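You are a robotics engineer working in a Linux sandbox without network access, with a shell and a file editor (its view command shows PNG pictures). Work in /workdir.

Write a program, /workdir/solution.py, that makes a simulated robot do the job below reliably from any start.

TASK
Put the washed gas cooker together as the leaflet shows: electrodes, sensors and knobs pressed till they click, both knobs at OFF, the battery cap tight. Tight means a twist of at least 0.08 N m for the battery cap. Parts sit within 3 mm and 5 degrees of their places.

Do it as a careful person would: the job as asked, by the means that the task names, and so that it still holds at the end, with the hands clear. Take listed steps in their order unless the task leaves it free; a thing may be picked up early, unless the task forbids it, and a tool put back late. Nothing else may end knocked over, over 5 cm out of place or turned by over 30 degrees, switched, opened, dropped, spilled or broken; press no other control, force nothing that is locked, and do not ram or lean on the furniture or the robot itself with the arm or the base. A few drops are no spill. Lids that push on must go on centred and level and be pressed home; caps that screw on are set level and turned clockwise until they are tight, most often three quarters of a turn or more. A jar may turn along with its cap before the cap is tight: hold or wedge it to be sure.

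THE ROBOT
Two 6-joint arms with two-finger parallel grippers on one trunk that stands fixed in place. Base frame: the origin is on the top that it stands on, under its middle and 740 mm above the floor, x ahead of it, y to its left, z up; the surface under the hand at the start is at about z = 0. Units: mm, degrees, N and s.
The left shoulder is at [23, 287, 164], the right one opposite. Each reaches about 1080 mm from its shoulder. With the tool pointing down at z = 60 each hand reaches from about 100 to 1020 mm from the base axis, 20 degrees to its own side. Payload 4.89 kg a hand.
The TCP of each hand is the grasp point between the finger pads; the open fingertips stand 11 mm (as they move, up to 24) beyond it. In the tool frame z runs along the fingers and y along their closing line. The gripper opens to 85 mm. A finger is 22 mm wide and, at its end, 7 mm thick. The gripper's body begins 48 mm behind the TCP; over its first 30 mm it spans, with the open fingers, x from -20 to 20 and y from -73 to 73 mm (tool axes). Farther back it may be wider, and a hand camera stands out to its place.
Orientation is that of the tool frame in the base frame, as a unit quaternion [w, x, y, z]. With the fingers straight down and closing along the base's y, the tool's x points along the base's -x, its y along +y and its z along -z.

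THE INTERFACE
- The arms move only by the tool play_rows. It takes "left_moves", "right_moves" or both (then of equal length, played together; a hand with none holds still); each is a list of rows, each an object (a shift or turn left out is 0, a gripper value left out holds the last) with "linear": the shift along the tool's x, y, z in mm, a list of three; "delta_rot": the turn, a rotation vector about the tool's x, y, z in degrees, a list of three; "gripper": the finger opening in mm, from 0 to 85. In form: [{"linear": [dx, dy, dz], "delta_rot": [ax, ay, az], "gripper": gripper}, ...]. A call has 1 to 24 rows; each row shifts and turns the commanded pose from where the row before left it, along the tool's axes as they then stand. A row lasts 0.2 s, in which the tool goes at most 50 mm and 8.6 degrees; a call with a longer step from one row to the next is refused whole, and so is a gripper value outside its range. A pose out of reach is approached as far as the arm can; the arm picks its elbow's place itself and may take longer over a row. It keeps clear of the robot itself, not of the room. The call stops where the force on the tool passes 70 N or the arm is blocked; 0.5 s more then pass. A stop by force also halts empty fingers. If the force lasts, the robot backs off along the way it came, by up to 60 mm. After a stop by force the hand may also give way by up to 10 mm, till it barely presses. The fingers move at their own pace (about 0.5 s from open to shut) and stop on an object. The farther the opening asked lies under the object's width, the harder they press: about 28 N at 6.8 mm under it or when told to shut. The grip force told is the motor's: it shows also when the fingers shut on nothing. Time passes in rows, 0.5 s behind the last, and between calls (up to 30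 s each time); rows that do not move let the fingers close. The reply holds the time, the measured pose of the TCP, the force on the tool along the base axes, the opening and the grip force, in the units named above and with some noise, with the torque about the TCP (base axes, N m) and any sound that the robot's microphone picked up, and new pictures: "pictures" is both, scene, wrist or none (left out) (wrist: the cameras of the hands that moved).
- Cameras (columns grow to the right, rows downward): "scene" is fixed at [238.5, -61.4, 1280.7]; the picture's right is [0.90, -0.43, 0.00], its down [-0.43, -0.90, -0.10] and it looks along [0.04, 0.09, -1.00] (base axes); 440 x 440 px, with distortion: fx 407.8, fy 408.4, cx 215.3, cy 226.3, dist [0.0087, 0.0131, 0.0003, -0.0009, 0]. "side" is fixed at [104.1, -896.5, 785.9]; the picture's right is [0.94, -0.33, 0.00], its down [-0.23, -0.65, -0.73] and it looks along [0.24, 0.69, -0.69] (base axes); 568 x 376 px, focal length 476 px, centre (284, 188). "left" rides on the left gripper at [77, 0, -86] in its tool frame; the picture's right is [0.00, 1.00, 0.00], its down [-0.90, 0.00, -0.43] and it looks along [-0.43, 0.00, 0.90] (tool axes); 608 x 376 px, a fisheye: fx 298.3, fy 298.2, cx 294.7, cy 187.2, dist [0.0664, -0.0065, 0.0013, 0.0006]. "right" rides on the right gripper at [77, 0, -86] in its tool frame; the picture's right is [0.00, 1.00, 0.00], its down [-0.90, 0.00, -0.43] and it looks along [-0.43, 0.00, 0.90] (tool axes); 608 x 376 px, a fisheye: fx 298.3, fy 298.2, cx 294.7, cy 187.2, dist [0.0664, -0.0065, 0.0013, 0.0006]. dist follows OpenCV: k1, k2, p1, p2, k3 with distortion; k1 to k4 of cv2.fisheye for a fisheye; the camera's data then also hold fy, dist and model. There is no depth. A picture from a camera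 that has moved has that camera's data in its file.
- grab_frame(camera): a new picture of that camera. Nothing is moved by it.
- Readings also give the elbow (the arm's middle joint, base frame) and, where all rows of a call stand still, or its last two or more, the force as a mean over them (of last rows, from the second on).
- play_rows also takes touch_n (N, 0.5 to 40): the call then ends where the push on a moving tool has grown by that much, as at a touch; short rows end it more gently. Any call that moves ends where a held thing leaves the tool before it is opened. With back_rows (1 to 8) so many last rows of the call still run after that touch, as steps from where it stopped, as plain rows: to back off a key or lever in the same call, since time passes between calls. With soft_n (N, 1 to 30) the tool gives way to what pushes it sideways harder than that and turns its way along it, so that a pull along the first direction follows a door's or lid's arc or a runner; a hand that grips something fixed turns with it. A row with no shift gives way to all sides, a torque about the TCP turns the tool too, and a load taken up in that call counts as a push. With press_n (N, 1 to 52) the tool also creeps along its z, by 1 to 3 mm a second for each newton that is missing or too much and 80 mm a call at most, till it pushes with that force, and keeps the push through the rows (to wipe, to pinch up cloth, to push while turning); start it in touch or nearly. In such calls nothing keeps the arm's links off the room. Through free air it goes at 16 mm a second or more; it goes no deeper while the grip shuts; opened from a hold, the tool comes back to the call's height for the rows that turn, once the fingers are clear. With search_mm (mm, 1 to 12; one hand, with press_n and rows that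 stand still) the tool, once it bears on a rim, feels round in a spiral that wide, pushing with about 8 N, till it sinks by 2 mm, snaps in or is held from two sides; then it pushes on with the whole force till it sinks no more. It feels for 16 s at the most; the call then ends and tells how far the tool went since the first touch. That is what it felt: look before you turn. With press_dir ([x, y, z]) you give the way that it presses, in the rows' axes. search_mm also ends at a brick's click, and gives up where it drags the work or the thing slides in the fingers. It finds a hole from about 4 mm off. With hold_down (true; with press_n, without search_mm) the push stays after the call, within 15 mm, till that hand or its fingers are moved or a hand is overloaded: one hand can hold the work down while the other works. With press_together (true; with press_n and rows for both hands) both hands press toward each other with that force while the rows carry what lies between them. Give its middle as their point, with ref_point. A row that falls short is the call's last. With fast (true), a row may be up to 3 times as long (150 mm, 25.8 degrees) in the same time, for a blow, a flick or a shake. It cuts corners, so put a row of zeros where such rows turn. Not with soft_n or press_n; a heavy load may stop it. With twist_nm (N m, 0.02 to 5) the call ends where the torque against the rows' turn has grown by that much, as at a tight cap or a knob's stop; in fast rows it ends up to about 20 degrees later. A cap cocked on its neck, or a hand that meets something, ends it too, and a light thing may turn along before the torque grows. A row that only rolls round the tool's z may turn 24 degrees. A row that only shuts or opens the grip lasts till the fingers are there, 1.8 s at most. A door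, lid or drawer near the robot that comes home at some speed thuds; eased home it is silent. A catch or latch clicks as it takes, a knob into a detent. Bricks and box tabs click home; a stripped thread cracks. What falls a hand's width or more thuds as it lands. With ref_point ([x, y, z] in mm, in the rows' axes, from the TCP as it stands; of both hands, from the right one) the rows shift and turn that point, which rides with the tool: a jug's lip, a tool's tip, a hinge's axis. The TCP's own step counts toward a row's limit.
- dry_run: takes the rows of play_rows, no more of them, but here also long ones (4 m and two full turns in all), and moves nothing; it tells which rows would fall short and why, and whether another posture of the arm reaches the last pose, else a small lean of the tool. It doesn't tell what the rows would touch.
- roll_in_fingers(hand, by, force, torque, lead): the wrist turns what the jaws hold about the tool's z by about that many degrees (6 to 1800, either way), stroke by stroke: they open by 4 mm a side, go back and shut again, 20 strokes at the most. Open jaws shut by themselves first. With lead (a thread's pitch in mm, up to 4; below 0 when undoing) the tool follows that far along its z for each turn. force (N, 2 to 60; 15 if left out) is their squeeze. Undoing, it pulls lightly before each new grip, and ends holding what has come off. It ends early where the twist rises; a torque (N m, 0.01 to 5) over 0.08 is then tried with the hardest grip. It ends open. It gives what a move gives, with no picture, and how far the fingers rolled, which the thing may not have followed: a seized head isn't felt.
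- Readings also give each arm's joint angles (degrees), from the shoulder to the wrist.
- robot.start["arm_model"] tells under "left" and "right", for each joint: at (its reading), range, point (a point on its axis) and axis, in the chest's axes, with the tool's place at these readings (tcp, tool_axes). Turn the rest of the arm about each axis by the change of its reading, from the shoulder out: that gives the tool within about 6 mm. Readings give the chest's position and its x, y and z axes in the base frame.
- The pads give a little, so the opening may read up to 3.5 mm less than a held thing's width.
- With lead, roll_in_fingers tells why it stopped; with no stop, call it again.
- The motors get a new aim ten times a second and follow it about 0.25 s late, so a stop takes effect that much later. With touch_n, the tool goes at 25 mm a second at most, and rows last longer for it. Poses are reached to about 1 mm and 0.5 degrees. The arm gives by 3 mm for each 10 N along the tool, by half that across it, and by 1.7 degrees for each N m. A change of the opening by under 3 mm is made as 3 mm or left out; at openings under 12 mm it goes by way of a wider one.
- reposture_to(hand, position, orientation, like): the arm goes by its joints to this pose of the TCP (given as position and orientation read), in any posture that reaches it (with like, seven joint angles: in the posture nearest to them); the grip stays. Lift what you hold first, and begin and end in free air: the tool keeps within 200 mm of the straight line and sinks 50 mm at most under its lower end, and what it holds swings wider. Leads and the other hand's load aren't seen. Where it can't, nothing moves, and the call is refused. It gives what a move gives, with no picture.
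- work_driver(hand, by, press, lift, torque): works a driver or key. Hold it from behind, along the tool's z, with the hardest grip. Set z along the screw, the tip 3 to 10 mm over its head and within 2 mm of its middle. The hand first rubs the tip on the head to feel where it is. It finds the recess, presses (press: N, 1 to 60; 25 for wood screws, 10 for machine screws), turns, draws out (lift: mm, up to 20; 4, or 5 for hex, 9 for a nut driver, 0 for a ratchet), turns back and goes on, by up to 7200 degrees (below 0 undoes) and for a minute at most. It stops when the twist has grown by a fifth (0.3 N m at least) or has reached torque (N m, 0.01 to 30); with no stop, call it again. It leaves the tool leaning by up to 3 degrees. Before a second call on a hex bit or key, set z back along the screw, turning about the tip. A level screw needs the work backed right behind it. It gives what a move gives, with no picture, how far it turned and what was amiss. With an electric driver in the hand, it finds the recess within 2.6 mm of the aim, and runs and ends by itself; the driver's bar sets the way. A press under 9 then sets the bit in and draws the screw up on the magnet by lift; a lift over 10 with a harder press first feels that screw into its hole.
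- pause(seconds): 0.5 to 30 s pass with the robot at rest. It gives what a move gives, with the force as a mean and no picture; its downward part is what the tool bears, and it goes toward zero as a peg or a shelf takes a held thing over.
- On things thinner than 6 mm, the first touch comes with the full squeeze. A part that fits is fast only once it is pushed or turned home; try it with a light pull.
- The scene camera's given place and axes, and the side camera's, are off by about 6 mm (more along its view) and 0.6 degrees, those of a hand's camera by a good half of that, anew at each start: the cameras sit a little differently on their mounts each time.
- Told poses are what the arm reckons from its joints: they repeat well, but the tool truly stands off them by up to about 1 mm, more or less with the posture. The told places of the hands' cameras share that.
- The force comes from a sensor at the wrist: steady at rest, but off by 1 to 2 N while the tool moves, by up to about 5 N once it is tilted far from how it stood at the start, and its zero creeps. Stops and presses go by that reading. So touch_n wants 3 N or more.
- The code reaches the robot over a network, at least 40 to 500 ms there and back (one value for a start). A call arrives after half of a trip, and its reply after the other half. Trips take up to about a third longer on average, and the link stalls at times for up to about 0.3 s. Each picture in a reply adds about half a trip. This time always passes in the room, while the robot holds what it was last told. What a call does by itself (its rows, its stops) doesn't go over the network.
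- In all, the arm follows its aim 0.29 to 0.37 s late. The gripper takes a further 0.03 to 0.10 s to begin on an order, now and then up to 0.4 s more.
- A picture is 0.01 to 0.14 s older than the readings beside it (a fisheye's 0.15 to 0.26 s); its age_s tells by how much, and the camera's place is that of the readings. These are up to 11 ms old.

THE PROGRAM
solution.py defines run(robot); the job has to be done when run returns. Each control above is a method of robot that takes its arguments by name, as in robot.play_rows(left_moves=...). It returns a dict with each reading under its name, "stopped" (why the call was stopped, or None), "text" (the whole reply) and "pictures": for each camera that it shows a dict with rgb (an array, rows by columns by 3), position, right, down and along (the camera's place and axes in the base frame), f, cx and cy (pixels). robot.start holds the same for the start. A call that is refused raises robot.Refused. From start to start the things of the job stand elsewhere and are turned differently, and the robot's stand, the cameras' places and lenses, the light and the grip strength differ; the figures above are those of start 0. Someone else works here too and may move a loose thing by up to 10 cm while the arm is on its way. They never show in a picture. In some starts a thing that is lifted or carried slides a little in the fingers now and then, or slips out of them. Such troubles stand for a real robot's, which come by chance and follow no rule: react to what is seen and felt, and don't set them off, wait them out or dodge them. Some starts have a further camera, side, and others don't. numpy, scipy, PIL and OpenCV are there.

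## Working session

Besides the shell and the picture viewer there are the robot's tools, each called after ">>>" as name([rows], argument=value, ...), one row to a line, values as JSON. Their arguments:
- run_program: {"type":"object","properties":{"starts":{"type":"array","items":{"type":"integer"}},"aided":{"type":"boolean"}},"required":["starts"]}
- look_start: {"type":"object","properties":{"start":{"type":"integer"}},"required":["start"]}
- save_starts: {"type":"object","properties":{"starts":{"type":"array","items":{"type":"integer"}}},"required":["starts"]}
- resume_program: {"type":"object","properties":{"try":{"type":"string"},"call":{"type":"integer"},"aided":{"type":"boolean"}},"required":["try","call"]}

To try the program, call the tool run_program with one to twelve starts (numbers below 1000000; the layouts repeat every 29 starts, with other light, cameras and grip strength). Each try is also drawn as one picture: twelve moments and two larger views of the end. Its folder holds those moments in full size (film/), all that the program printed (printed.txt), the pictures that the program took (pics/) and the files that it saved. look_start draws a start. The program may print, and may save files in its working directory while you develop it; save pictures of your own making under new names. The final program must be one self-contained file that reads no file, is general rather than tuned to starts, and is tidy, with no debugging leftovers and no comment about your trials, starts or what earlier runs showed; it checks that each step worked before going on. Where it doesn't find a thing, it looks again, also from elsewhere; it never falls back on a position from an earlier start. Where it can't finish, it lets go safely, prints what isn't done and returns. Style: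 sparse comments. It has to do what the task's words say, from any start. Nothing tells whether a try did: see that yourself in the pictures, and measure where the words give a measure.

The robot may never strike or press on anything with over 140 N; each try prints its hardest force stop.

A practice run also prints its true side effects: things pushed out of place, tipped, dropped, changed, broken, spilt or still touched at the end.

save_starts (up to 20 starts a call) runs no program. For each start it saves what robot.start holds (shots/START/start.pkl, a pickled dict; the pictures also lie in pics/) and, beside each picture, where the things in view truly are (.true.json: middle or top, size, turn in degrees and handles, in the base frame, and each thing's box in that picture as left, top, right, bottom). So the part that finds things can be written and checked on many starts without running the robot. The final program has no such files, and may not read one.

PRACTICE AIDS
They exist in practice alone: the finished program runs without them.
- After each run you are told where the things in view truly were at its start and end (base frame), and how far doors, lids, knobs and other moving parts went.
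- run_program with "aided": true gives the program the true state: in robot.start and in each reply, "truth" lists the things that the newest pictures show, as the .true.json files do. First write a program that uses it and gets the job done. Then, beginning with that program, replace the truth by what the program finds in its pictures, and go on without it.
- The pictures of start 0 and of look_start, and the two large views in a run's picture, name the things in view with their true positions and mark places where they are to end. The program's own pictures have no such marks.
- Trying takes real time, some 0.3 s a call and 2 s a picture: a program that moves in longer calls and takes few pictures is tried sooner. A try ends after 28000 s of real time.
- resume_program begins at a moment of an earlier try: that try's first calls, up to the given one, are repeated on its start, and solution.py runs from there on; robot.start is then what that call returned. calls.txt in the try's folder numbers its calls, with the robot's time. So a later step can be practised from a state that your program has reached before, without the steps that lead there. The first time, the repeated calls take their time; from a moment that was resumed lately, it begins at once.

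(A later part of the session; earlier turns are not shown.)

```bash
cd /workdir && cat src/hh_track.py src/i_plan.py
```

```text
# ---------------------------------------------------------------- parts that have gone astray

class Tracker(Scout):
    """Finds a part again that was moved or has fallen, and may lie any way up, on the table or on the cooker."""
    LEAD, FALLEN, PLAIN = 0.17, 0.35, 0.52
    fruitless = 0

    def seek_again(self, thing, mistaken=False):
        bench = self.bench
        if mistaken:
            self.mistaken.append(copy.copy(thing))
        if bench.over_cooker(thing.middle) or thing.perched or thing.overturned:
            return self.hunt(thing)
        lacking = bench.missing().count(thing.kind)
        bench.things.remove(thing)
        self.search(thing.middle)
        if bench.missing().count(thing.kind) > lacking:
            self.examine(thing.kind, thing.middle)

    def hunt(self, thing, keep=False):
        self.bench.things.remove(thing)
        if not self.examine(thing.kind, thing.middle):
            self.bench.add(thing) if keep else self.comb(thing.kind, thing.middle, 330)

    def search_everywhere(self, kind):
        """Each search that fails makes the next one less choosy."""
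        self.search()
        if not any(thing.kind is kind for thing in self.bench.loose):
            if not self.comb(kind, self.bench.cooker[:3, 3], 1500):
                self.fruitless += 1
                self.mistaken.clear()

    def comb(self, kind, centre, radius):
        """Looks over the table round a point, then over the cooker; tells whether the part turned up."""
        bench, cells, views = self.bench, self.table_cells(), []
        cells = cells[norm((cells - centre)[:, :2]) < radius]
        wanted = np.ones(len(cells))
        for hand in sorted(bench.ready_hands, key=lambda hand: hand.parked):
            views += self.look_over(hand, cells, wanted, 200, 3)
        bench.robot.note_hunt(self, 'comb', kind, centre, len(views))  #D
        tiles = np.unique(((cells - centre)[:, :2] / 240).round(), axis=0) * 240 + centre[:2]
        leads = [lead for tile in tiles for lead in self.fallen(kind, views, tile, on_cooker=False)]
        halves = [apply(bench.cooker, burner.centre * Y) for burner in BURNERS]
        return self.follow_up(leads, views, 4) or any(
            self.examine(kind, half) for half in halves if norm((half - centre)[:2]) < radius)

    def examine(self, kind, spot):
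        """Looks at a spot from all sides; tells whether the part lies about there."""
        views = self.look_round(spot)
        self.bench.robot.note_hunt(self, 'examine', kind, spot, len(views))  #D
        leads = self.fallen(kind, views, spot[:2])
        if leads and leads[0].score > self.PLAIN and norm((leads[0].middle - spot)[:2]) < 80:
            self.bench.add(leads[0])
            return True
        return self.follow_up(leads, views, 2)

    def follow_up(self, leads, views, count):
        """Takes more pictures of the likeliest leads, and settles for the best if they bear it out."""
        spots, found = [], []
        for lead in sorted(leads, key=lambda lead: -lead.score):
            if len(spots) < count and lead.score > self.LEAD and all(norm(lead.middle - spot) > 30 for spot in spots):
                spots.append(lead.middle)
                views = views + self.look_round(lead.middle, 45)
                self.bench.robot.note_hunt(self, 'verify', lead.kind, lead.middle, len(views))  #D
                found += self.fallen(lead.kind, views, lead.middle[:2], 30)[:1]
                if found and found[-1].score > self.PLAIN:
                    break
        best = max(found, key=lambda thing: thing.score, default=None)
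        if best and best.score > self.FALLEN - 0.05 * self.fruitless:
            self.bench.add(best)
            return True
        return False

    def look_round(self, spot, turned=0):
        bench, views = self.bench, []
        height = 185 if bench.over_cooker(spot, 60) else 150
        hands = sorted(bench.ready_hands, key=lambda hand: hand.parked)
        for extra, hand in itertools.product((turned, turned + 45, turned + 22), hands):
            sides = heading_of(hand.arm.base - spot) + extra + np.array([-135, -45, 45, 135])
            for side in sides if len(views) < 3 else ():
                options = bench.reachable(hand, [
                    shift(*(spot + compass(side) * away + compass(side + twist) * 77)[:2], height + rise)
                    @ facing(side + twist) for rise in (0, 45, 90) for away in (100, 55, 10, 150, 200)
                    for twist in (180, 150, 210, 115, 245)[:3 + 2 * (away < 150)]])
                with suppress(Trouble):
                    bench.park(hand.other)
                    views += [bench.travel(hand, T, 85, look=True) for T, _ in options[:1]]
        return views

    def unexplained(self, view):
        """The view without the edges of all that is known to be there."""
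        bench, whole, view = self.bench, view, view.without()
        view.whole = whole
        known = [(bench.cooker, cooker_edges), (bench.cooker @ shift(z=-PLATE_HEIGHT), lambda eye: PLATE_RIM[
            np.sum(np.cross(PLATE_RIM[:, 3:], Z) * (eye - PLATE_RIM[:, :3]), 1) < 0])]
        for T, edges in known + [(thing.pose, thing.edges) for thing in bench.things]:
            rows = moved(T, edges(apply(inverse(T), view.eye)))
            ends = [view.project(rows[:, :3] + half * rows[:, 3:]) for half in (-2.5, 2.5)]
            cv2.polylines(view.free, np.stack(ends, 1).round().astype(np.int32), False, 0, 3)
        return view

    def relief(self, xy, reach):
        """How high whatever is known reaches, within some way of each point of a chart."""
        bench, pitch = self.bench, xy[1, 0, 0] - xy[0, 0, 0]
        heights = np.float32(PLATE_HEIGHT) * bench.over_cooker(xy, reach)
        for x, y, _, radius, top in sorted(bench.posts().tolist(), key=lambda post: post[4]):
            column, row = np.int32(([x, y] - xy[0, 0]) / pitch).tolist()[::-1]
            heights = np.maximum(heights, cv2.circle(0 * heights, (column, row), int((radius + reach) / pitch), top, -1))
        return heights

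    def vacancies(self, kind):
        return [self.bench.cooker @ seat.pose for seat in self.bench.seats if seat.kind is kind and not seat.thing]

    def fallen(self, kind, views, spot, reach=130, on_cooker=True):
        """Guesses at where the part lies round a spot, the best first."""
        bench, found, size = self.bench, [], max(kind.shape.radius, kind.shape.height / 2)
        views = [view for view in views if norm(view.eye[:2] - spot) < 400]
        for view in views:
            view.wood = self.wood_in(view)
        views = [self.unexplained(view) for view in views]
        wide = size > 40  # such a part may hang over the cooker's edge
        floors = (0, (0, 8, 16, 28, 40) if wide else (0, 8, 16)), (PLATE_HEIGHT, (0, 6, 14, 22, 32, 40))
        for floor, rises in floors[:1 + on_cooker]:
            def allowed(xy, props):
                local = bench.on_plate(xy)
                behind = (local[..., 0] > PLATE[0, 0] + size * wide) & (np.abs(local[..., 1]) < 250)
                there = bench.over_cooker(xy) if floor else ~bench.over_cooker(xy, -size * wide) & ~behind
                propped = self.relief(xy, size + 3) >= floor + np.reshape(props, (-1, 1, 1))
                return (np.abs(xy - spot).max(-1) < reach) & there & propped

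            some = views if floor or wide else [view.without(apply(bench.cooker, PLATE)) for view in views]
            searches = [Search(group, spot - reach - size - 10, spot + reach + size + 10, floor + np.arange(2, 170, 4))
                        for group in (some, [view.whole for view in views])[:2 if floor else 1] if group]
            poses = [T for T in (self.vacancies(kind) if floor else self.racked(kind)) if norm(T[:2, 3] - spot) < reach]
            for (tilt, attitudes), search in itertools.product(kind.tumblings().items(), searches):
                restings = [shift(z=floor + rise) @ T for rise in rises for T in attitudes]
                props = [max(rise - 3, 3 * (0 < tilt < 90)) for rise in rises for _ in attitudes]
                poses += search.candidates(kind, restings, lambda xy: allowed(xy, props), {0: 6, 90: 10}.get(tilt, 3))
            found += [(self.weigh(Thing(kind, T), some), some) for T in poses]
        found.sort(key=lambda pair: -pair[0].score)
        found = sorted((self.weigh(thing, some, 14) if i < 2 and thing.score > 0.15 else thing
                        for i, (thing, some) in enumerate(found)), key=lambda thing: -thing.score)
        for t in found[:3]: print('  fallen?', np.round(t.middle), 'tilt', round(tilt_of(t.pose)), round(t.score, 2), getattr(t, 'why', ''))  #D
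        return found

    def footing(self, thing):
        """Less than 1 if the part could not rest so: if it floats, overhangs its props, or sinks into them."""
        bench, points = self.bench, apply(thing.pose, thing.kind.surface())
        room = Room(bench.posts(), [bench.body()], MAST, 0)
        gaps, sunk = (room.clearance(np.column_stack([points - drop * Z, 0 * points[:, 0]])[:, None]) for drop in (0, 3))
        floating = gaps[(sunk < gaps - 1) | (gaps < -2)].min(initial=7)
        props = cv2.convexHull(points[gaps < max(gaps.min(), 0) + 2.5, :2].astype(np.float32))
        overhang = -cv2.pointPolygonTest(props, tuple(thing.middle[:2]), True)
        nested = (any(gap(T, thing.pose)[0] < 15 for T in self.vacancies(thing.kind))
                  or any(max(gap(T, thing.pose)[0] * 3, tilt_of(thing.pose)) < 9 for T in self.racked(thing.kind)))
        thing.feet = gaps.min(), overhang, nested  #D
        balanced = thing.kind in PINS and not thing.lying and not nested
        return (np.interp(gaps.min(), (-8, -3.5), (1 if nested else 0.4, 1)) * np.interp(floating, (2.5, 7), (1, 0.3))
                * np.interp(overhang, (4, 12), (1, 0.5)) * 0.75 ** balanced)

    @staticmethod
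    def evidence(thing, views):
        """How well the views bear a part out, all of them: one alone is easily deceived."""
        met, seen = np.transpose([agreement(view, thing.kind.edges, thing.pose) for view in views])
        weights = np.minimum(seen, 0.6) + 1e-3
        colour = np.average([colour_match(thing.kind, thing.pose, view.whole) for view in views], weights=weights)
        met = np.exp(np.average(np.log(met + 0.03), weights=weights)) - 0.03
        thing.why = [met, weights.sum(), colour]  #D
        return met * min(weights.sum() / 2, 1) ** 0.4 * (0.15 + 0.85 * colour) ** 0.4

    def weigh(self, thing, views, shakes=0):
        """Fits a part in all six degrees of freedom, either way up, and scores it. Shaking gets it out of a fit
        that is only nearly right."""
        kind, views, rng = thing.kind, best_views(thing, views, 8, 0.1, 0.12), self.bench.rng
        centre, loose = shift(z=kind.shape.height / 2), np.array([3, 3, 3, 12, 12, 0.001 if kind.round else 10])
        if len(views) < 2:
            return replace(thing, score=0)

        def nudged(T, x):
            return T @ centre @ frame(x[:3], x[3:]) @ inverse(centre)

        def fitted(T, spans=(4, 3, 2, 1.5, 1.5)):
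            return nudged(T, fit(views, kind.edges, lambda x: nudged(T, x), np.zeros(6), loose, spans)[0])

        def rated(T):
            guess = Thing(kind, T)
            guess.score = self.evidence(guess, views) * self.footing(guess) * self.credit(guess)
            stem = np.mean([stem_contrast(view, T) for view in views]) if kind in PINS and guess.lying else 0
            guess.why = np.round([*guess.why, *guess.feet, stem], 2)  #D
            return guess.score * (0.9 if guess.overturned else 1) * (1 + 1.5 * min(stem, 0.5)), rng.uniform(), guess

        rough = fitted(thing.pose, (18, 14, 12, 9, 7, 5, 4, 3)[4 * (kind.shape.radius < 40):])
        best = max(rated(fitted(T)) for T in kind.alikes(rough))
        for shake in rng.normal(0, 1, (shakes, 6)) * loose * np.repeat([0.6, min(0.5, 20 / kind.shape.radius)], 3):
            starts = kind.alikes(best[2].pose)[:2]
            best = max(best, rated(fitted(nudged(starts[rng.integers(len(starts))], shake))))
        guess = best[2]
        guess.pose = self.at_rest(guess)
        if kind is KNOB and tilt_of(guess.pose) < 30:
            guess.pose = line_up_knob(views[0].whole, guess.pose)[0]
        return guess

    @staticmethod
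    def at_rest(thing):
        """The pose set level if it is nearly so, and down on the table or the plate if it nearly touches it."""
        kind, axis = thing.kind, thing.pose[:3, 2]
        tilt = tilt_of(thing.pose)
        tilt = next((level for level in (0, 90, 180) if abs(tilt - level) < 5), tilt)
        spin = turn(Z, 180) if kind.round else np.eye(4)
        T = turn(Z, heading_of(axis)) @ turn(Y, tilt) @ spin
        if not kind.round:
            T = T @ turn(Z, heading_of((inverse(T) @ thing.pose)[:3, 0]))
        T = shift(*thing.middle) @ T @ shift(z=-kind.shape.height / 2)
        lowest = wrap(apply(T, kind.corners())[:, 2].min(), PLATE_HEIGHT)
        return shift(z=-lowest) @ T if abs(lowest) < 2.5 else T


# ---------------------------------------------------------------- choosing a grip

@dataclass
class Plan:
    """A hand takes a thing from the pose start to the pose end: to its seat if direct, else to a spot on the table."""
    thing: Thing
    hand: Hand
    hold: Hold
    start: np.ndarray
    end: np.ndarray
    cost: float
    direct: bool = True

    def adopt(self):
        """A round thing is planned for in turned poses; this hands the turn over to the hold."""
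        twist = inverse(self.thing.pose) @ self.start
        self.hold, self.start, self.end = self.hold.turned(twist), self.thing.pose, self.end @ inverse(twist)
        return self


class Planner:
    MARGIN = 0.8

    def __init__(self, bench):
        self.bench = bench
        self.margin = self.MARGIN

    def options(self, kind, holds):
        """Each hold for each hand, with a long or a short approach, and its cost; the cheapest first."""
        options = [(hold.cost + cost + 4 * (not hand.other.parked), replace(hold, back=back), hand) for hold in holds
                   for back, cost in ((kind.look_back, 0), (22, 12)) for hand in self.bench.ready_hands]
        return sorted(options, key=lambda option: option[0])

    def ease(self, hand, thing, hold, poses):
        """A cost for gripping the thing at each pose, with the ways there and back: infinite without room."""
        costs, ways = np.full(len(poses), np.inf), {}
        for i, T in enumerate(np.array(poses) @ hold.pose):
            stops = T, T @ shift(z=-18), T @ shift(z=-hold.back), way_up(T, 50)
            way = list(itertools.takewhile(lambda q: q is not None, map(hand.arm.joints, stops)))
            if len(way) == 4 and np.ptp(way, axis=0).max() < 60:
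                ways[i] = way
        if ways:
            Q, room = np.array(list(ways.values())), self.bench.room(hand, thing, other_parked=True)
            balls = np.vstack([hand_balls(hold.width), hand_balls(hold.opening)[4:]])
            dip = 50 * (thing.kind.clicks and tilt_of(poses[0]) < 20)  # the forearm sinks when a leaning hand presses
            clear = arm_clearance(hand.arm, Q.reshape(-1, 6), balls, room, True, dip).reshape(-1, 4).min(1)
            roll = np.abs(Q[:, 0, 5])
            strain = roll / 70 + np.maximum(roll - 155, 0) / 2 + np.abs(Q[:, 0, 1]) / 30
            costs[list(ways)] = np.where(clear > self.margin, 40 / np.clip(clear, 1, 14) + 8 * np.maximum(1 - clear, 0)
                                         + strain, np.inf)
        return costs

    def direct(self, thing, goal, starts=None, start_costs=0):
        """The easiest way to take a thing, where it is or from one of the starts, to its goal. May be None."""
        kind, best = thing.kind, None
        starts = thing.turned() if starts is None else starts
        ends = np.array([goal @ turn(Z, a) for a in kind.turns])
        for cost, hold, hand in self.options(kind, kind.holds(Thing(kind, starts[0]))):
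            if best and cost + 6 > best.cost:
                break
            picks = self.ease(hand, thing, hold, starts) + start_costs
            if cost + picks.min() + 3 >= (best.cost if best else np.inf):
                continue
            places = self.ease(hand, thing, hold.carrying, shift(z=kind.drop) @ ends)
            keyed = kind is KNOB and len(starts) == len(ends)
            i, j = [np.argmin(picks + places)] * 2 if keyed else (np.argmin(picks), np.argmin(places))
            cost += picks[i] + places[j]
            if cost < (best.cost if best else np.inf):
                best = Plan(thing, hand, hold, starts[i], ends[j], cost)
        return best

    def free_spots(self, thing, near):
        """Places on the table with room round them (x, y, z, cost), the best first."""
        bench = self.bench
        grid = np.array(list(itertools.product(range(130, 700, 20), range(-520, 521, 20), [0])), float)
        grid[:, 1] += bench.cooker[1, 3]
        room = bench.room(bench.hands[0], thing, floor=-np.inf)
        room.balls = np.vstack([MAST] + [hand.arm.column + [0, 0, 0, 90] for hand in bench.hands])
        probes = np.column_stack([grid, np.full(len(grid), max(thing.kind.shape.radius, 17) + 20)])
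        room_left = room.clearance(probes[:, None]) + 20
        costs, spots = norm(grid - near) / 60 + np.maximum(45 - room_left, 0) / 2, []
        for i in np.argsort(costs):
            if len(spots) < 18 and room_left[i] > 12 and all(norm(grid[i] - spot[:3]) > 70 for spot in spots):
                spots.append(np.r_[grid[i], costs[i]])
        return np.reshape(spots, (-1, 4))

    def landings(self, plan, spots, tilt=0):
        """The poses in which the plan's hand can set its thing down on the spots, and their costs."""
        kind = plan.thing.kind
        rests = [LYING] if plan.thing.lying else [shift()]
        if tilt:
            fingers = plan.hold.pose[:3, 2]
            rests = [turn(Y, tilt) @ turn(Z, a - heading_of(fingers)) for a in (0, 180)]
        poses = np.array([upright(*spot[:3], yaw) @ kind.laid(rest)
                          for spot in spots for rest in rests for yaw in range(0, 360, 30)]).reshape(-1, 4, 4)
        costs = self.ease(plan.hand, plan.thing, plan.hold.carrying, shift(z=2.5 + kind.drop) @ poses)
        costs += np.repeat(spots[:, 3], 12 * len(rests))
        return poses[costs < np.inf], costs[costs < np.inf]

    def somewhere(self, plan):
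        """A pose on the table for a thing that the hand has to get rid of."""
        spots = self.free_spots(plan.thing, plan.hand.pose[:3, 3])
        for tilt in (0, 30, 60, 90, 180):
            poses, costs = self.landings(plan, spots, tilt)
            if len(poses):
                return poses[costs.argmin()]
        return plan.start

    def picks(self, thing, goal, holds, count):
        """The easiest ways to grip a thing."""
        picks, starts = [], thing.turned()
        for cost, hold, hand in self.options(thing.kind, holds):
            if len(picks) >= count and cost + 3 > picks[count - 1].cost:
                break
            costs = self.ease(hand, thing, hold, starts) + cost
            if costs.min() < np.inf:
                picks.append(Plan(thing, hand, hold, starts[costs.argmin()], goal, costs.min(), direct=False))
                picks.sort(key=lambda plan: plan.cost)
        return picks[:count]

    def by_way_of_table(self, thing, goal):
        """A way to move a thing to a spot on the table from which it can be taken to its goal. May be None."""
        spots = self.free_spots(thing, (thing.middle + goal[:3, 3]) / 2)
        picks = self.picks(thing, goal, thing.kind.shifting_holds(thing), 5)
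        if thing.lying and not picks:
            picks = self.picks(thing, goal, thing.kind.shifting_holds(thing, self.bench.rng), 5)
        for plan, some in itertools.product(picks, (spots[:6], spots[6:])):
            poses, costs = self.landings(plan, some)
            onward = len(poses) and self.direct(thing, goal, poses, costs)
            if onward:
                return replace(plan, end=onward.start, cost=plan.cost + onward.cost)
        return None

    def clearing(self, thing):
        """A way to take away a loose neighbour that leaves no room for the fingers. May be None."""
        def distance(other):
            return min(norm(thing.middle[:2] - post[:2]) - post[3] for post in other.kind.posts(other.pose))

        for other in sorted(self.bench.loose, key=distance):
            racked = isinstance(other.kind, Rod) and not other.lying and other.pose[2, 3] > 2
            if distance(other) < thing.kind.shape.radius + 50 and other is not thing and other.kind is not RACK and not racked:
                spots = self.free_spots(other, other.middle)
                spots = spots[norm(spots[:, :2] - thing.middle[:2]) > other.kind.shape.radius + 110]
                for plan in self.picks(other, None, other.kind.shifting_holds(other), 4):
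                    poses, costs = self.landings(plan, spots, 180 * other.overturned)
                    if len(poses):
                        return replace(plan, end=poses[costs.argmin()])
        return None

    def turning_over(self, thing):
        """A way to stand an overturned thing on its edge, leaning so that it falls right way up. May be None."""
        if thing.lying or tilt_of(thing.pose) < 25:
            return None
        spots = self.free_spots(thing, thing.middle)[:8]
        picks = self.picks(thing, None, thing.kind.shifting_holds(thing), 40)
        for tilt, plan in itertools.product((50, 62, 72, 90, 180), picks):
            poses, costs = self.landings(plan, spots, tilt)
            if len(poses) and (tilt < 180 or thing.pose[2, 3] > thing.kind.shape.height + 5):
                return replace(plan, end=poses[costs.argmin()])
        return None
```

```bash
cd /workdir && cat src/j_job.py; cat dev/spy.py; cat build.sh
```

```text
# ---------------------------------------------------------------- the job

class Job:
    def __init__(self, robot):
        self.bench = Bench(robot)
        self.scout, self.planner = Tracker(self.bench), Planner(self.bench)
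        self.plan, self.balked = None, False

    def assemble(self):
        self.scout.get_bearings()
        for _ in range(3):
            for seat in self.bench.seats:
                if not seat.thing:
                    self.fill(seat)
            for burner in BURNERS:
                self.inspect(burner)
            if all(seat.thing for seat in self.bench.seats):
                return
        raise Trouble('a part does not stay in its seat')

    def inspect(self, burner):
        """Looks a finished burner over; a part that has been knocked out of its seat since is sought again."""
        bench = self.bench
        views = self.scout.look_round(apply(bench.cooker, burner.centre))
        seats = {seat.kind: seat for seat in bench.seats if norm((seat.pose[:3, 3] - burner.centre)[:2]) < 1}
        for stack in [PAN_SUPPORT], [burner.spill_ring], [burner.cap, burner.flame_ring, burner.head]:
            for kind in stack if views else ():
                thing = seats[kind].thing
                T, met, seen = refine(views, kind.edges, thing.pose, (1, 1, 1, 0, 0, 1))
                print('  inspect', kind.name, np.round((T - thing.pose)[:3, 3], 1), round(met, 2), round(seen, 2), len(views))  #D
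                if met > 0.2:
                    break
                seats[kind].thing, thing.seated = None, False
                self.scout.hunt(thing, keep=True)

    def fill(self, seat):
        self.planner.margin = Planner.MARGIN
        for attempt in range(24):
            self.bench.robot.mark(self, seat, attempt)  #D
            try:
                self.recover()
                if self.confirm(seat):
                    return
                self.plan = self.choose(seat)
                if self.look_closely():
                    self.take()
                    self.put(seat) if self.plan.direct else self.set_down()
            except Exception as trouble:
                if isinstance(trouble, _TimeUp): raise  #D
                if not isinstance(trouble, Trouble): _bi.print('EXC', _tb.format_exc()[-700:])  #D
                print(f'{seat.kind.name}: {trouble}')
            if self.scout.fruitless >= 3:
                break
        raise Trouble(f'the {seat.kind.name} could not be fitted')

    def confirm(self, seat):
        """Whether a part sits in the seat as it should; one that has not clicked yet is pushed home first."""
        goal = self.bench.cooker @ seat.pose
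        for thing in self.bench.loose:
            if thing.kind is seat.kind and thing.sits_at(goal):
                if thing.kind.clicks and not thing.fast and not thing.pushed:
                    self.push_home(thing)
                if thing.fast or not (thing.kind.clicks or thing.kind is BATTERY_CAP):
                    thing.pose, thing.seated, seat.thing = goal, True, thing
                    return True
        return False

    def leave(self):
        """Puts down what the hands hold and takes them out of the way."""
        with suppress(Trouble, self.bench.robot.Refused):
            self.recover()
        for hand in self.bench.hands if self.bench.cooker is not None else ():
            with suppress(Trouble, self.bench.robot.Refused):
                self.bench.park(hand)

    def choose(self, seat):
        """Plans for the handiest part of the seat's kind; one that has strayed onto the cooker comes first."""
        bench, planner = self.bench, self.planner
        goal = bench.cooker @ seat.pose
        things = [thing for thing in bench.loose if thing.kind is seat.kind]
        if not things:
            self.scout.search_everywhere(seat.kind)
            raise Trouble('it had to be sought')
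        things = [thing for thing in things if bench.over_cooker(thing.middle)] or things
        right_way_up = [thing for thing in things if not thing.overturned]
        plans = list(filter(None, (planner.direct(thing, goal) for thing in right_way_up if not thing.perched)))
        if all(plan.cost > 36 for plan in plans):
            plans += filter(None, (planner.by_way_of_table(thing, goal) for thing in right_way_up))
        for way in planner.turning_over, planner.clearing:
            plans = plans or list(filter(None, map(way, things)))
        if not plans:
            planner.margin = max(planner.margin - 0.7, -1.5)  # the fingers feel their way down, so they may graze
            self.scout.seek_again(things[0], mistaken=things[0].score < 0.55)
            raise Trouble('there is no room to grip it')
        plan = min(plans, key=lambda plan: plan.cost + 12 * (not plan.direct)).adopt()
        print('  plan', 'direct' if plan.direct else 'shift', plan.hand.side, np.round(plan.thing.middle), 'tilt', round(tilt_of(plan.thing.pose)), round(plan.hold.cost, 1), round(plan.hold.width), plan.hold.back, np.round(rotvec_of(plan.start @ plan.hold.pose)), round(plan.cost, 1), np.round(plan.end[:3, 3]), round(tilt_of(plan.end)))  #D
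        return plan

    def recover(self):
        """Empties the hands after a step that failed."""
        for hand in self.bench.hands:
            thing = hand.held
            if thing and hand.lost:
                thing.pose = hand.wake @ hand.in_hand
                hand.carry(None)
                print('  LOST at', np.round(thing.middle))  #D
                if hand.width > 1.5:
                    hand.grip(hand.width + 8)
                hand.straight(shift(z=np.clip(150 - hand.aim[2, 3], 1, 40)) @ hand.aim)
                self.scout.hunt(thing)
            elif thing:
                self.plan.end = self.planner.somewhere(self.plan)
                self.set_down()

    # ------------------------------------------------------------ taking a part

    def look_closely(self):
        """Measures where the part is and leaves the open hand before it; tells whether the plan still holds."""
        thing, hand, hold = self.plan.thing, self.plan.hand, self.plan.hold
        kind, back = thing.kind, hold.pose @ shift(z=-hold.back)
        self.bench.park(hand.other)
        view = thing.lying and self.scout.look_down_on(hand, thing.middle, thing.pose @ back)
        view = view or self.bench.travel(hand, thing.pose @ back, hold.opening, look=True)
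        view = view if self.bench.over_cooker(thing.middle, 20) else self.scout.of_table(view)
        if thing.lying:
            T, met = self.scout.spot(thing, view)
        else:
            T, met, _ = refine([view], thing.edges, thing.pose, (3, 3, 0, 0, 0, 10 * (kind is PAN_SUPPORT)),
                               (8, 5, 3, 2, 1.5, 1.5))
        if kind is KNOB and self.plan.direct:
            T, seen = line_up_knob(view, T)
            print('  line', round(seen, 2))  #D
            met *= seen > 0.4
        print('  look', np.round(T[:3, 3], 1), np.round(gap(T, thing.pose), 1), met and round(met, 2), np.round(judge.last[0], 2) if thing.lying else '', thing.doubted)  #D
        if (met or 0) > (0.3 if thing.lying else 0.4):
            thing.pose = T
        elif not thing.doubted:
            self.scout.seek_again(thing)
            for other in self.bench.loose:
                other.doubted |= other.kind is kind and norm(other.middle - thing.middle) < 4
            return False
        if gap(thing.pose, self.plan.start)[1] > 15 or np.isinf(self.planner.ease(hand, thing, hold, [thing.pose])[0]):
            return False
        if thing.lying:
            self.bench.travel(hand, thing.pose @ back, hold.opening)
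        return True

    def take(self):
        thing, hand, hold = self.plan.thing, self.plan.hand, self.plan.hold
        G = thing.pose @ hold.pose
        self.reach_down(G)
        hand.grip(0)
        print('  shut', np.round((inverse(G) @ hand.pose)[:3, 3], 1), hand.force, hand.width)  #D
        hand.carry(thing, shift(*-(inverse(G) @ hand.pose)[:3, 3] * [1, 0, 1]) @ inverse(hold.carrying.pose))
        if hand.lost:
            self.let_go()
            self.scout.seek_again(thing, mistaken=True)
            raise Trouble('it is not in the hand')
        hanging, resting = (apply(T, thing.kind.corners())[:, 2].min() for T in (hand.pose @ hand.in_hand, thing.pose))
        thing.fast = self.holds_fast(50 + max(resting - hanging - 15, 0))
        if thing.fast and thing.kind is BATTERY_CAP:
            thing.fast = False
            self.unscrew(1800)
        if thing.fast or hand.declined:
            hand.play(line(hand.aim, G, 3), touch_n=4)
            self.let_go()
            raise Trouble('it holds fast where it is' if thing.fast else 'the arm cannot lift it from there')

    def holds_fast(self, rise):
        """Lifts the gripped part gently; tells whether it would not come."""
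        hand = self.plan.hand
        start = hand.aim
        for _ in range(2):
            hand.straight(way_up(start, rise), 5, touch_n=10)
            print('  lifted', hand.force, hand.width, round(hand.pose[2, 3] - start[2, 3]))  #D
            hand.check_grip()
            if hand.declined or hand.pose[2, 3] > start[2, 3] + 10:
                return False
        return True

    def reach_down(self, G):
        thing, hand, hold = self.plan.thing, self.plan.hand, self.plan.hold
        if thing.lying:
            hand.straight(shift(z=14) @ G, 12)
            hand.play(line(hand.aim, shift(z=-1 if thing.perched else -4) @ G, 1.2), touch_n=3)
        else:
            hand.straight(G @ shift(z=-min(thing.kind.shape.height + 8, 30, hold.back)))
            hand.play(line(hand.aim, G, 5), touch_n=5)
        print('  at', np.round((inverse(G) @ hand.pose)[:3, 3], 1), hand.force)  #D
        if gap(G, hand.pose)[0] > 4.5:
            hand.straight(G @ shift(z=-hold.back))
            self.scout.seek_again(thing, mistaken=True)
            raise Trouble('the fingers met something')
        growth = fingertip(hold.width) - fingertip(hold.opening)
        if thing.lying and growth > 0.8:
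            hand.play([hand.aim @ shift(z=-growth)])

    def let_go(self, **options):
        hand, hold = self.plan.hand, self.plan.hold
        hand.carry(None)
        hand.grip(hold.carrying.opening)
        return hand.straight(hand.aim @ shift(z=-hold.back), **options)

    def check_hold(self, view):
        """Measures how the part sits in the fingers: it may have slid down in them."""
        hand, kind = self.plan.hand, self.plan.thing.kind
        hand.check_grip()
        T = hand.pose @ hand.in_hand
        if isinstance(kind, SpillRing):
            return self.check_hang(view)
        firm, met, _ = refine([view], kind.edges, T, (1.5, 0.5, 0.5, 0, 0, 0) if kind in PINS else (
            0.8, 0.8, 0.5, 0, 0, 2 * (kind is PAN_SUPPORT)))
        slid, met_slid = max((refine([view], kind.edges, shift(z=-drop) @ T, (0.5, 0.5, 1.5, 0, 0, 0))[:2]
                              for drop in (3, 6)), key=lambda found: found[1])
        print('  in hand', np.round((inverse(T) @ firm)[:3, 3], 1), round(met, 2), 'slid', np.round((inverse(T) @ slid)[:3, 3], 1), round(met_slid, 2), hand.width)  #D
        if met_slid > met + 0.15 and slid[2, 3] < T[2, 3] - 1.5:
            firm, met = slid, met_slid
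        T = firm if met > 0.4 else T
        if kind is KNOB:
            turned, seen = line_up_knob(view, T)
            print('  line in hand', round(gap(T, turned)[1], 1), round(seen, 2))  #D
            T = turned if seen > 0.6 and gap(T, turned)[1] < 25 else T
        hand.in_hand = inverse(hand.pose) @ T

    def check_hang(self, view):
        """A spill ring may droop; it swings level again when it is set down."""
        hand, kind = self.plan.hand, self.plan.thing.kind
        pivot = shift(z=fingertip(5) - 5)

        def pose_of(x):
            return hand.pose @ pivot @ frame(x[:3], x[3:]) @ inverse(pivot) @ hand.in_hand

        x, met, _ = max((fit([view], kind.edges, pose_of, (0, 0, slid, droop, 0, 0), (1, 0.4, 2, 6, 4, 3))
                         for slid in (0, 4) for droop in (-5, 0, 5)), key=lambda found: found[1])
        print('  hang', np.round(x, 1), round(met, 2), hand.width)  #D
        if met > 0.45:
            hand.in_hand = shift(*x[:3]) @ hand.in_hand

    def set_down(self):
        hand, thing = self.plan.hand, self.plan.thing
        P = self.plan.end @ inverse(hand.in_hand)
        self.bench.travel(hand, shift(z=45) @ P)
        if not hand.lost:
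            hand.straight(shift(z=thing.kind.shape.radius * thing.lying + 10) @ P, 12)
            hand.play(line(hand.aim, shift(z=-3) @ P, 1.5), touch_n=3)
        print('  set down', np.round((hand.pose - P)[:3, 3], 1), hand.force, hand.width)  #D
        hand.check_grip()
        was_askew = thing.perched and not thing.lying
        thing.pose, thing.doubted = self.plan.end, False
        self.let_go()
        if was_askew or thing.perched:
            self.scout.hunt(thing)

    # ------------------------------------------------------------ fitting a part

    def local_cooker(self, hand, view):
        """The cooker's pose as this hand sees it from here; it may have shifted under a push."""
        bench = self.bench
        view = bench.uncovered(view, hand, bench.cooker)
        C, met, seen = refine([view], cooker_edges, bench.cooker, (1, 1, 0.5, 0.05, 0.05, 0.2), (3, 2, 1.5, 1.5))
        print('  cooker', np.round((C - bench.cooker)[:3, 3], 1), np.round(rotvec_of(inverse(bench.cooker) @ C), 2), round(met, 2), round(seen, 2))  #D
        if met < 0.5:
            wide, better, _ = refine([view], cooker_edges, bench.cooker, (5, 5, 0, 0, 0, 2), (12, 8, 5, 3, 2, 1.5, 1.5))
            C, met = (wide, better) if better > met + 0.15 else (C, met)
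        if met < 0.3:
            stance = inverse(bench.cooker) @ hand.aim
            self.scout.calibrate(hand)
            bench.travel(hand, bench.cooker @ stance)
            return bench.cooker
        if gap(C, bench.cooker)[0] > 2.5:
            bench.move_cooker(upright(*C[:2, 3], bench.cooker[2, 3], heading_of(C[:3, 0])))
            print('  COOKER MOVED')  #D
        return C

    def put(self, seat):
        bench, hand, kind, thing = self.bench, self.plan.hand, seat.kind, self.plan.thing
        place = inverse(bench.cooker) @ self.plan.end
        for _ in range(3):
            view = bench.travel(hand, shift(z=kind.entry + 22) @ bench.cooker @ place @ inverse(hand.in_hand), look=True)
            self.check_hold(view)
            C = self.local_cooker(hand, view)
            if self.lower(C @ place):
                break
            hand.straight(shift(z=kind.entry + 15) @ hand.aim, 6)
        else:
            raise Trouble('it does not go home')
        thing.fast, thing.pushed = hand.clicked or kind is BATTERY_CAP, False
        if kind is KNOB:
            self.turn_to_off(C @ place)
        thing.pose = bench.cooker @ place
        view = hand.view(self.let_go(rest=2, pictures='wrist'))
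        C = self.local_cooker(hand, view)
        T, met, _ = refine([view], kind.edges, C @ place, (1, 1, 1, 0, 0, 3 * (kind is PAN_SUPPORT)))
        _, met_askew, _ = refine([view], kind.edges, C @ place, (2, 2, 2, 6, 6, 0))
        D = inverse(C @ place) @ (line_up_knob(view, T)[0] if kind is KNOB else T)  #D
        print('  seated', np.round(D[:3, 3], 1), np.round(rotvec_of(D), 1), round(met, 2), round(met_askew, 2))  #D
        looks_right = met > max(0.6 if kind is PAN_SUPPORT else 0.45, met_askew - 0.18)
        sure = thing.fast or kind is BATTERY  # the battery can go that deep nowhere else
        if not sure and (self.balked or not looks_right or not Thing(kind, T).sits_at(C @ place)):
            self.scout.hunt(thing, keep=True)

    def lower(self, goal):
        """Lowers the held part into its seat and presses it; tells whether it is in."""
        hand, kind = self.plan.hand, self.plan.thing.kind

        def short():
            hand.check_grip()
            return (hand.pose @ hand.in_hand)[2, 3] - goal[2, 3]

        def say(what): print('  ' + what, np.round((hand.pose @ hand.in_hand - goal)[:3, 3], 1), hand.force, hand.width, hand.clicked)  #D
        P = goal @ inverse(hand.in_hand)
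        hand.exactly(shift(z=kind.entry + 4) @ P, step=10)
        hand.clicked = self.balked = False
        hand.play(line(hand.aim, shift(z=-4) @ P, 2 if kind.entry < 20 else 4), touch_n=4)
        say('down')  #D
        if short() > 3 and kind in PINS:
            hand.press(kind.push, search_mm=4)
        else:
            hand.press(kind.push)
        say('pressed')  #D
        allowed = 8.5 if kind is BATTERY_CAP else 3
        if kind.clicks and hand.clicked:
            return True
        if kind in PINS:
            return short() < 5.5 and self.seen_at(goal)
        self.balked = short() > allowed
        if self.balked:
            self.check_hold(hand.view())
        if short() > allowed:
            hand.press(max(kind.push, 9), search_mm=3)
            say('searched')  #D
        return short() < allowed and (kind is not BATTERY_CAP or self.screw())

    def turn_to_off(self, goal):
        """Turns a knob that has gone on a little askew until its line points at OFF."""
        hand = self.plan.hand
        for _ in range(2):
            T, seen = line_up_knob(hand.view(), goal)
            error = heading_of((inverse(goal) @ T)[:3, 0])
            print('  off by', round(error, 1), round(seen, 2))  #D
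            if seen < 0.7 or not 2.8 < abs(error) < 30:
                return
            hand.play(line(hand.aim, goal @ turn(Z, -error) @ inverse(goal) @ hand.aim, 2, 2), twist_nm=0.4)

    def seen_at(self, goal):
        """A pin may slide up in the fingers beside its hole, so the hand's height alone does not tell."""
        hand, kind = self.plan.hand, self.plan.thing.kind
        T, met, _ = refine([hand.view()], kind.edges, shift(z=1) @ goal, (1, 1, 1, 2, 2, 0))
        print('  seen at', np.round((T - goal)[:3, 3], 1), round(met, 2))  #D
        return met > 0.35 and Thing(kind, T).sits_at(goal)

    def push_home(self, thing):
        """Presses on a part's top with the end of one of the shut fingers until it clicks."""
        thing.pushed = True
        top = shift(z=thing.kind.shape.height)
        holds = [Hold(top @ facing(0, lean) @ shift(y=3.5 * (thing.kind in PINS), z=-fingertip(0)), 0, 0, abs(lean))
                 for lean in (0, 8, -8)]
        for plan in self.planner.picks(thing, None, holds, 1):
            hand = plan.hand
            self.bench.park(hand.other)
            view = self.bench.travel(hand, shift(z=30) @ plan.start @ plan.hold.pose, 0, look=True)
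            place = inverse(self.bench.cooker) @ plan.start @ plan.hold.pose
            P = self.local_cooker(hand, view) @ place
            hand.exactly(shift(z=8) @ P, step=10)
            hand.clicked = False
            hand.play(line(hand.aim, shift(z=-4) @ P, 1.5), touch_n=4)
            print('  on top', np.round((hand.pose - P)[:3, 3], 1), hand.force)  #D
            for force in (32, 45):
                if not hand.clicked:
                    hand.press(force)
                    print('  pushed', np.round((hand.pose - P)[:3, 3], 1), hand.force, hand.clicked)  #D
            thing.fast = hand.clicked
            hand.straight(shift(z=35) @ hand.pose, 12)

    def screw(self):
        """Turns the cap until it is tight; one that jams early sits askew, and is undone again."""
        hand, turned = self.plan.hand, 0
        for _ in range(6):
            reply = hand.roll(by=720, torque=0.18, lead=1.5)
            print('  rolled', np.round(hand.pose[2, 3], 1), reply.get('fingers rolled'), reply['stopped'])  #D
            hand.check_grip()
            turned += abs(reply['fingers rolled'])
            if reply['stopped'] and abs(reply['fingers rolled']) < 15:
                if turned > 270 and 'twist' in reply['stopped']:
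                    return True
                break
        self.unscrew(turned + 360)
        return False

    def unscrew(self, angle):
        hand = self.plan.hand
        hand.roll(by=-min(angle, 1800), torque=0.6, lead=-1.5)
        hand.grip(0)
        hand.check_grip()


def run(robot):
    robot = Spy(robot)  #D
    job = Job(robot)
    robot.attach(job)  #D
    try:
        job.assemble()
    except Exception as trouble:
        left = [seat.kind.name for seat in job.bench.seats if not seat.thing]
        print(f'Stopped, as {trouble}. Not fitted: {", ".join(left)}.')
    job.leave()
    robot.finish(job)  #D


import pickle as _pk, time as _time, builtins as _bi, os as _os, traceback as _tb
_dbg = None
def print(*a, **k):
    global _dbg
    if _dbg is None: _dbg = open('debug.txt', 'w')
    _bi.print(*a, **k, file=_dbg, flush=True)
np.set_printoptions(suppress=True, linewidth=200)
DROP = 0.25
CAP = 2500
def _state(job):
    b = job.bench
    return dict(cooker=b.cooker, span=b.span, things=[(t.kind.name, t.pose, t.score, t.seated, t.doubted, t.fast, t.pushed) for t in b.things],
                seats=[b.things.index(s.thing) if s.thing else None for s in b.seats],
                hands=[(h.mount, h.calibrated, h.aim, h.first_pose, b.things.index(h.held) if h.held else None, h.in_hand) for h in b.hands])
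class _TimeUp(Exception): pass
class Spy:
    def __init__(s,robot):
        global _dbg
        _dbg = None
        s._r=robot;s.start=robot.start;s.Refused=robot.Refused;s.n=0;s.f=open('log.pkl','wb');s.g=open('states.pkl','wb');s.h=open('hunts.pkl','wb');s.t=0
        _pk.dump(('start',{},robot.start,''),s.f);s.tag='';s.t0=_time.time();s.retries=0;s.drops=0;s.skipped=[];s.real=0;s.here=0
        s.rng=np.random.default_rng(int(abs(sum(robot.start['left_position']))*10+robot.start['pictures']['left']['rgb'].sum()))
    def attach(s,job):
        s.job=job;fill=job.fill;assemble=job.assemble
        def safe():
            try: assemble()
            except _TimeUp: _bi.print('TIME UP at',s.tag)
            except Trouble: raise
            except Exception: _bi.print(_tb.format_exc()[-900:])
        job.assemble=safe
        if not DROP: return
        def lenient(seat):
            i=job.bench.seats.index(seat);s.here=0
            if any(j in s.skipped for j in {8:[6],9:[7],10:[6,8],11:[7,9],17:[14],18:[15],19:[16]}.get(i,[])): return s.skipped.append(i)
            try: fill(seat)
            except Trouble as e: print('SKIP',e);s.skipped.append(i);job.scout.fruitless=0
        job.fill=lenient;inspect=job.inspect
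        def look(b):
            if s.skipped: raise Trouble('skipped')
            inspect(b)
        job.inspect=look
        def everywhere(kind): job.scout.fruitless=3
        job.scout.search_everywhere=everywhere
    def mark(s,job,seat,attempt):
        i=job.bench.seats.index(seat);s.tag=f'{i} {seat.kind.name}'
        if not any(t.kind is seat.kind and t.sits_at(job.bench.cooker@seat.pose) for t in job.bench.loose):
            print('==',s.tag,attempt,'#',s.n,s.t);s.retries+=attempt>0
            _pk.dump((s.n,s.t,i,_state(job)),s.g);s.g.flush()
        if s.t>CAP: raise _TimeUp
        if DROP and attempt>11: raise Trouble('too many')
    def note_hunt(s,tr,what,kind,spot,count):
        print('  hunt',what,kind.name,np.round(spot),count,'#',s.n,'cpu',round(_time.process_time()))
        _pk.dump((s.n,what,kind.name,spot,count,_state(s.job)),s.h);s.h.flush()
    def finish(s,job):
        print('END',s.n,s.t,round(_time.time()-s.t0),round(_time.process_time()))
        _bi.print('seated',sum(bool(x.thing) for x in job.bench.seats),'retries',s.retries,'drops',s.real,s.drops,'skipped',s.skipped)
    def raw(s,name,kw):
        s.n+=1
        r=getattr(s._r,name)(**kw)
        _pk.dump((name,kw,r,s.tag),s.f);s.f.flush();s.t=r.get('time_s',s.t);s.last=r
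        extra={k:v for k,v in r.items() if not k.startswith(('left_','right_','chest','text','pictures','time','stopped','truth','head pan','every row','stops so far')) and 'joints allow' not in k and 'hardest' not in k}
        if 'leant' in r.get('text',''): _bi.print('LEANT',s.n,s.tag)
        if r['stopped'] or extra: print('   #%d'%s.n,name,{k:v for k,v in kw.items() if 'moves' not in k},str(r['stopped'])[:110],extra or '')
        return r
    def __getattr__(s,name):
        def call(**kw):
            h=next((h for h in s.job.bench.hands if h.held and h.side+'_moves' in kw),None)
            if DROP and h and s.here<2 and not h.lost and not {'touch_n','press_n'}&set(kw) and len(kw[h.side+'_moves'])>=7 and s.rng.uniform()<DROP/(1+2*s.here):
                rows=[dict(r) for r in kw[h.side+'_moves']];k=s.rng.integers(2,len(rows));rows[k]['gripper']=float(min(85,h.width+12));s.drops+=1;s.here+=1
                print('  INJECT row',k,'of',len(rows))
                s.raw(name,{h.side+'_moves':rows[:k+2]})
                r=dict(s.raw(name,{h.side+'_moves':[{'gripper':0}]}));r['stopped']='the held thing left the tool'
                return r
            r=s.raw(name,kw);s.real+='left the tool' in str(r['stopped'])
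            return r
        return call
#!/bin/bash
cd /workdir; cat src/*.py "$@" > solution.py; python3 -m py_compile solution.py
```

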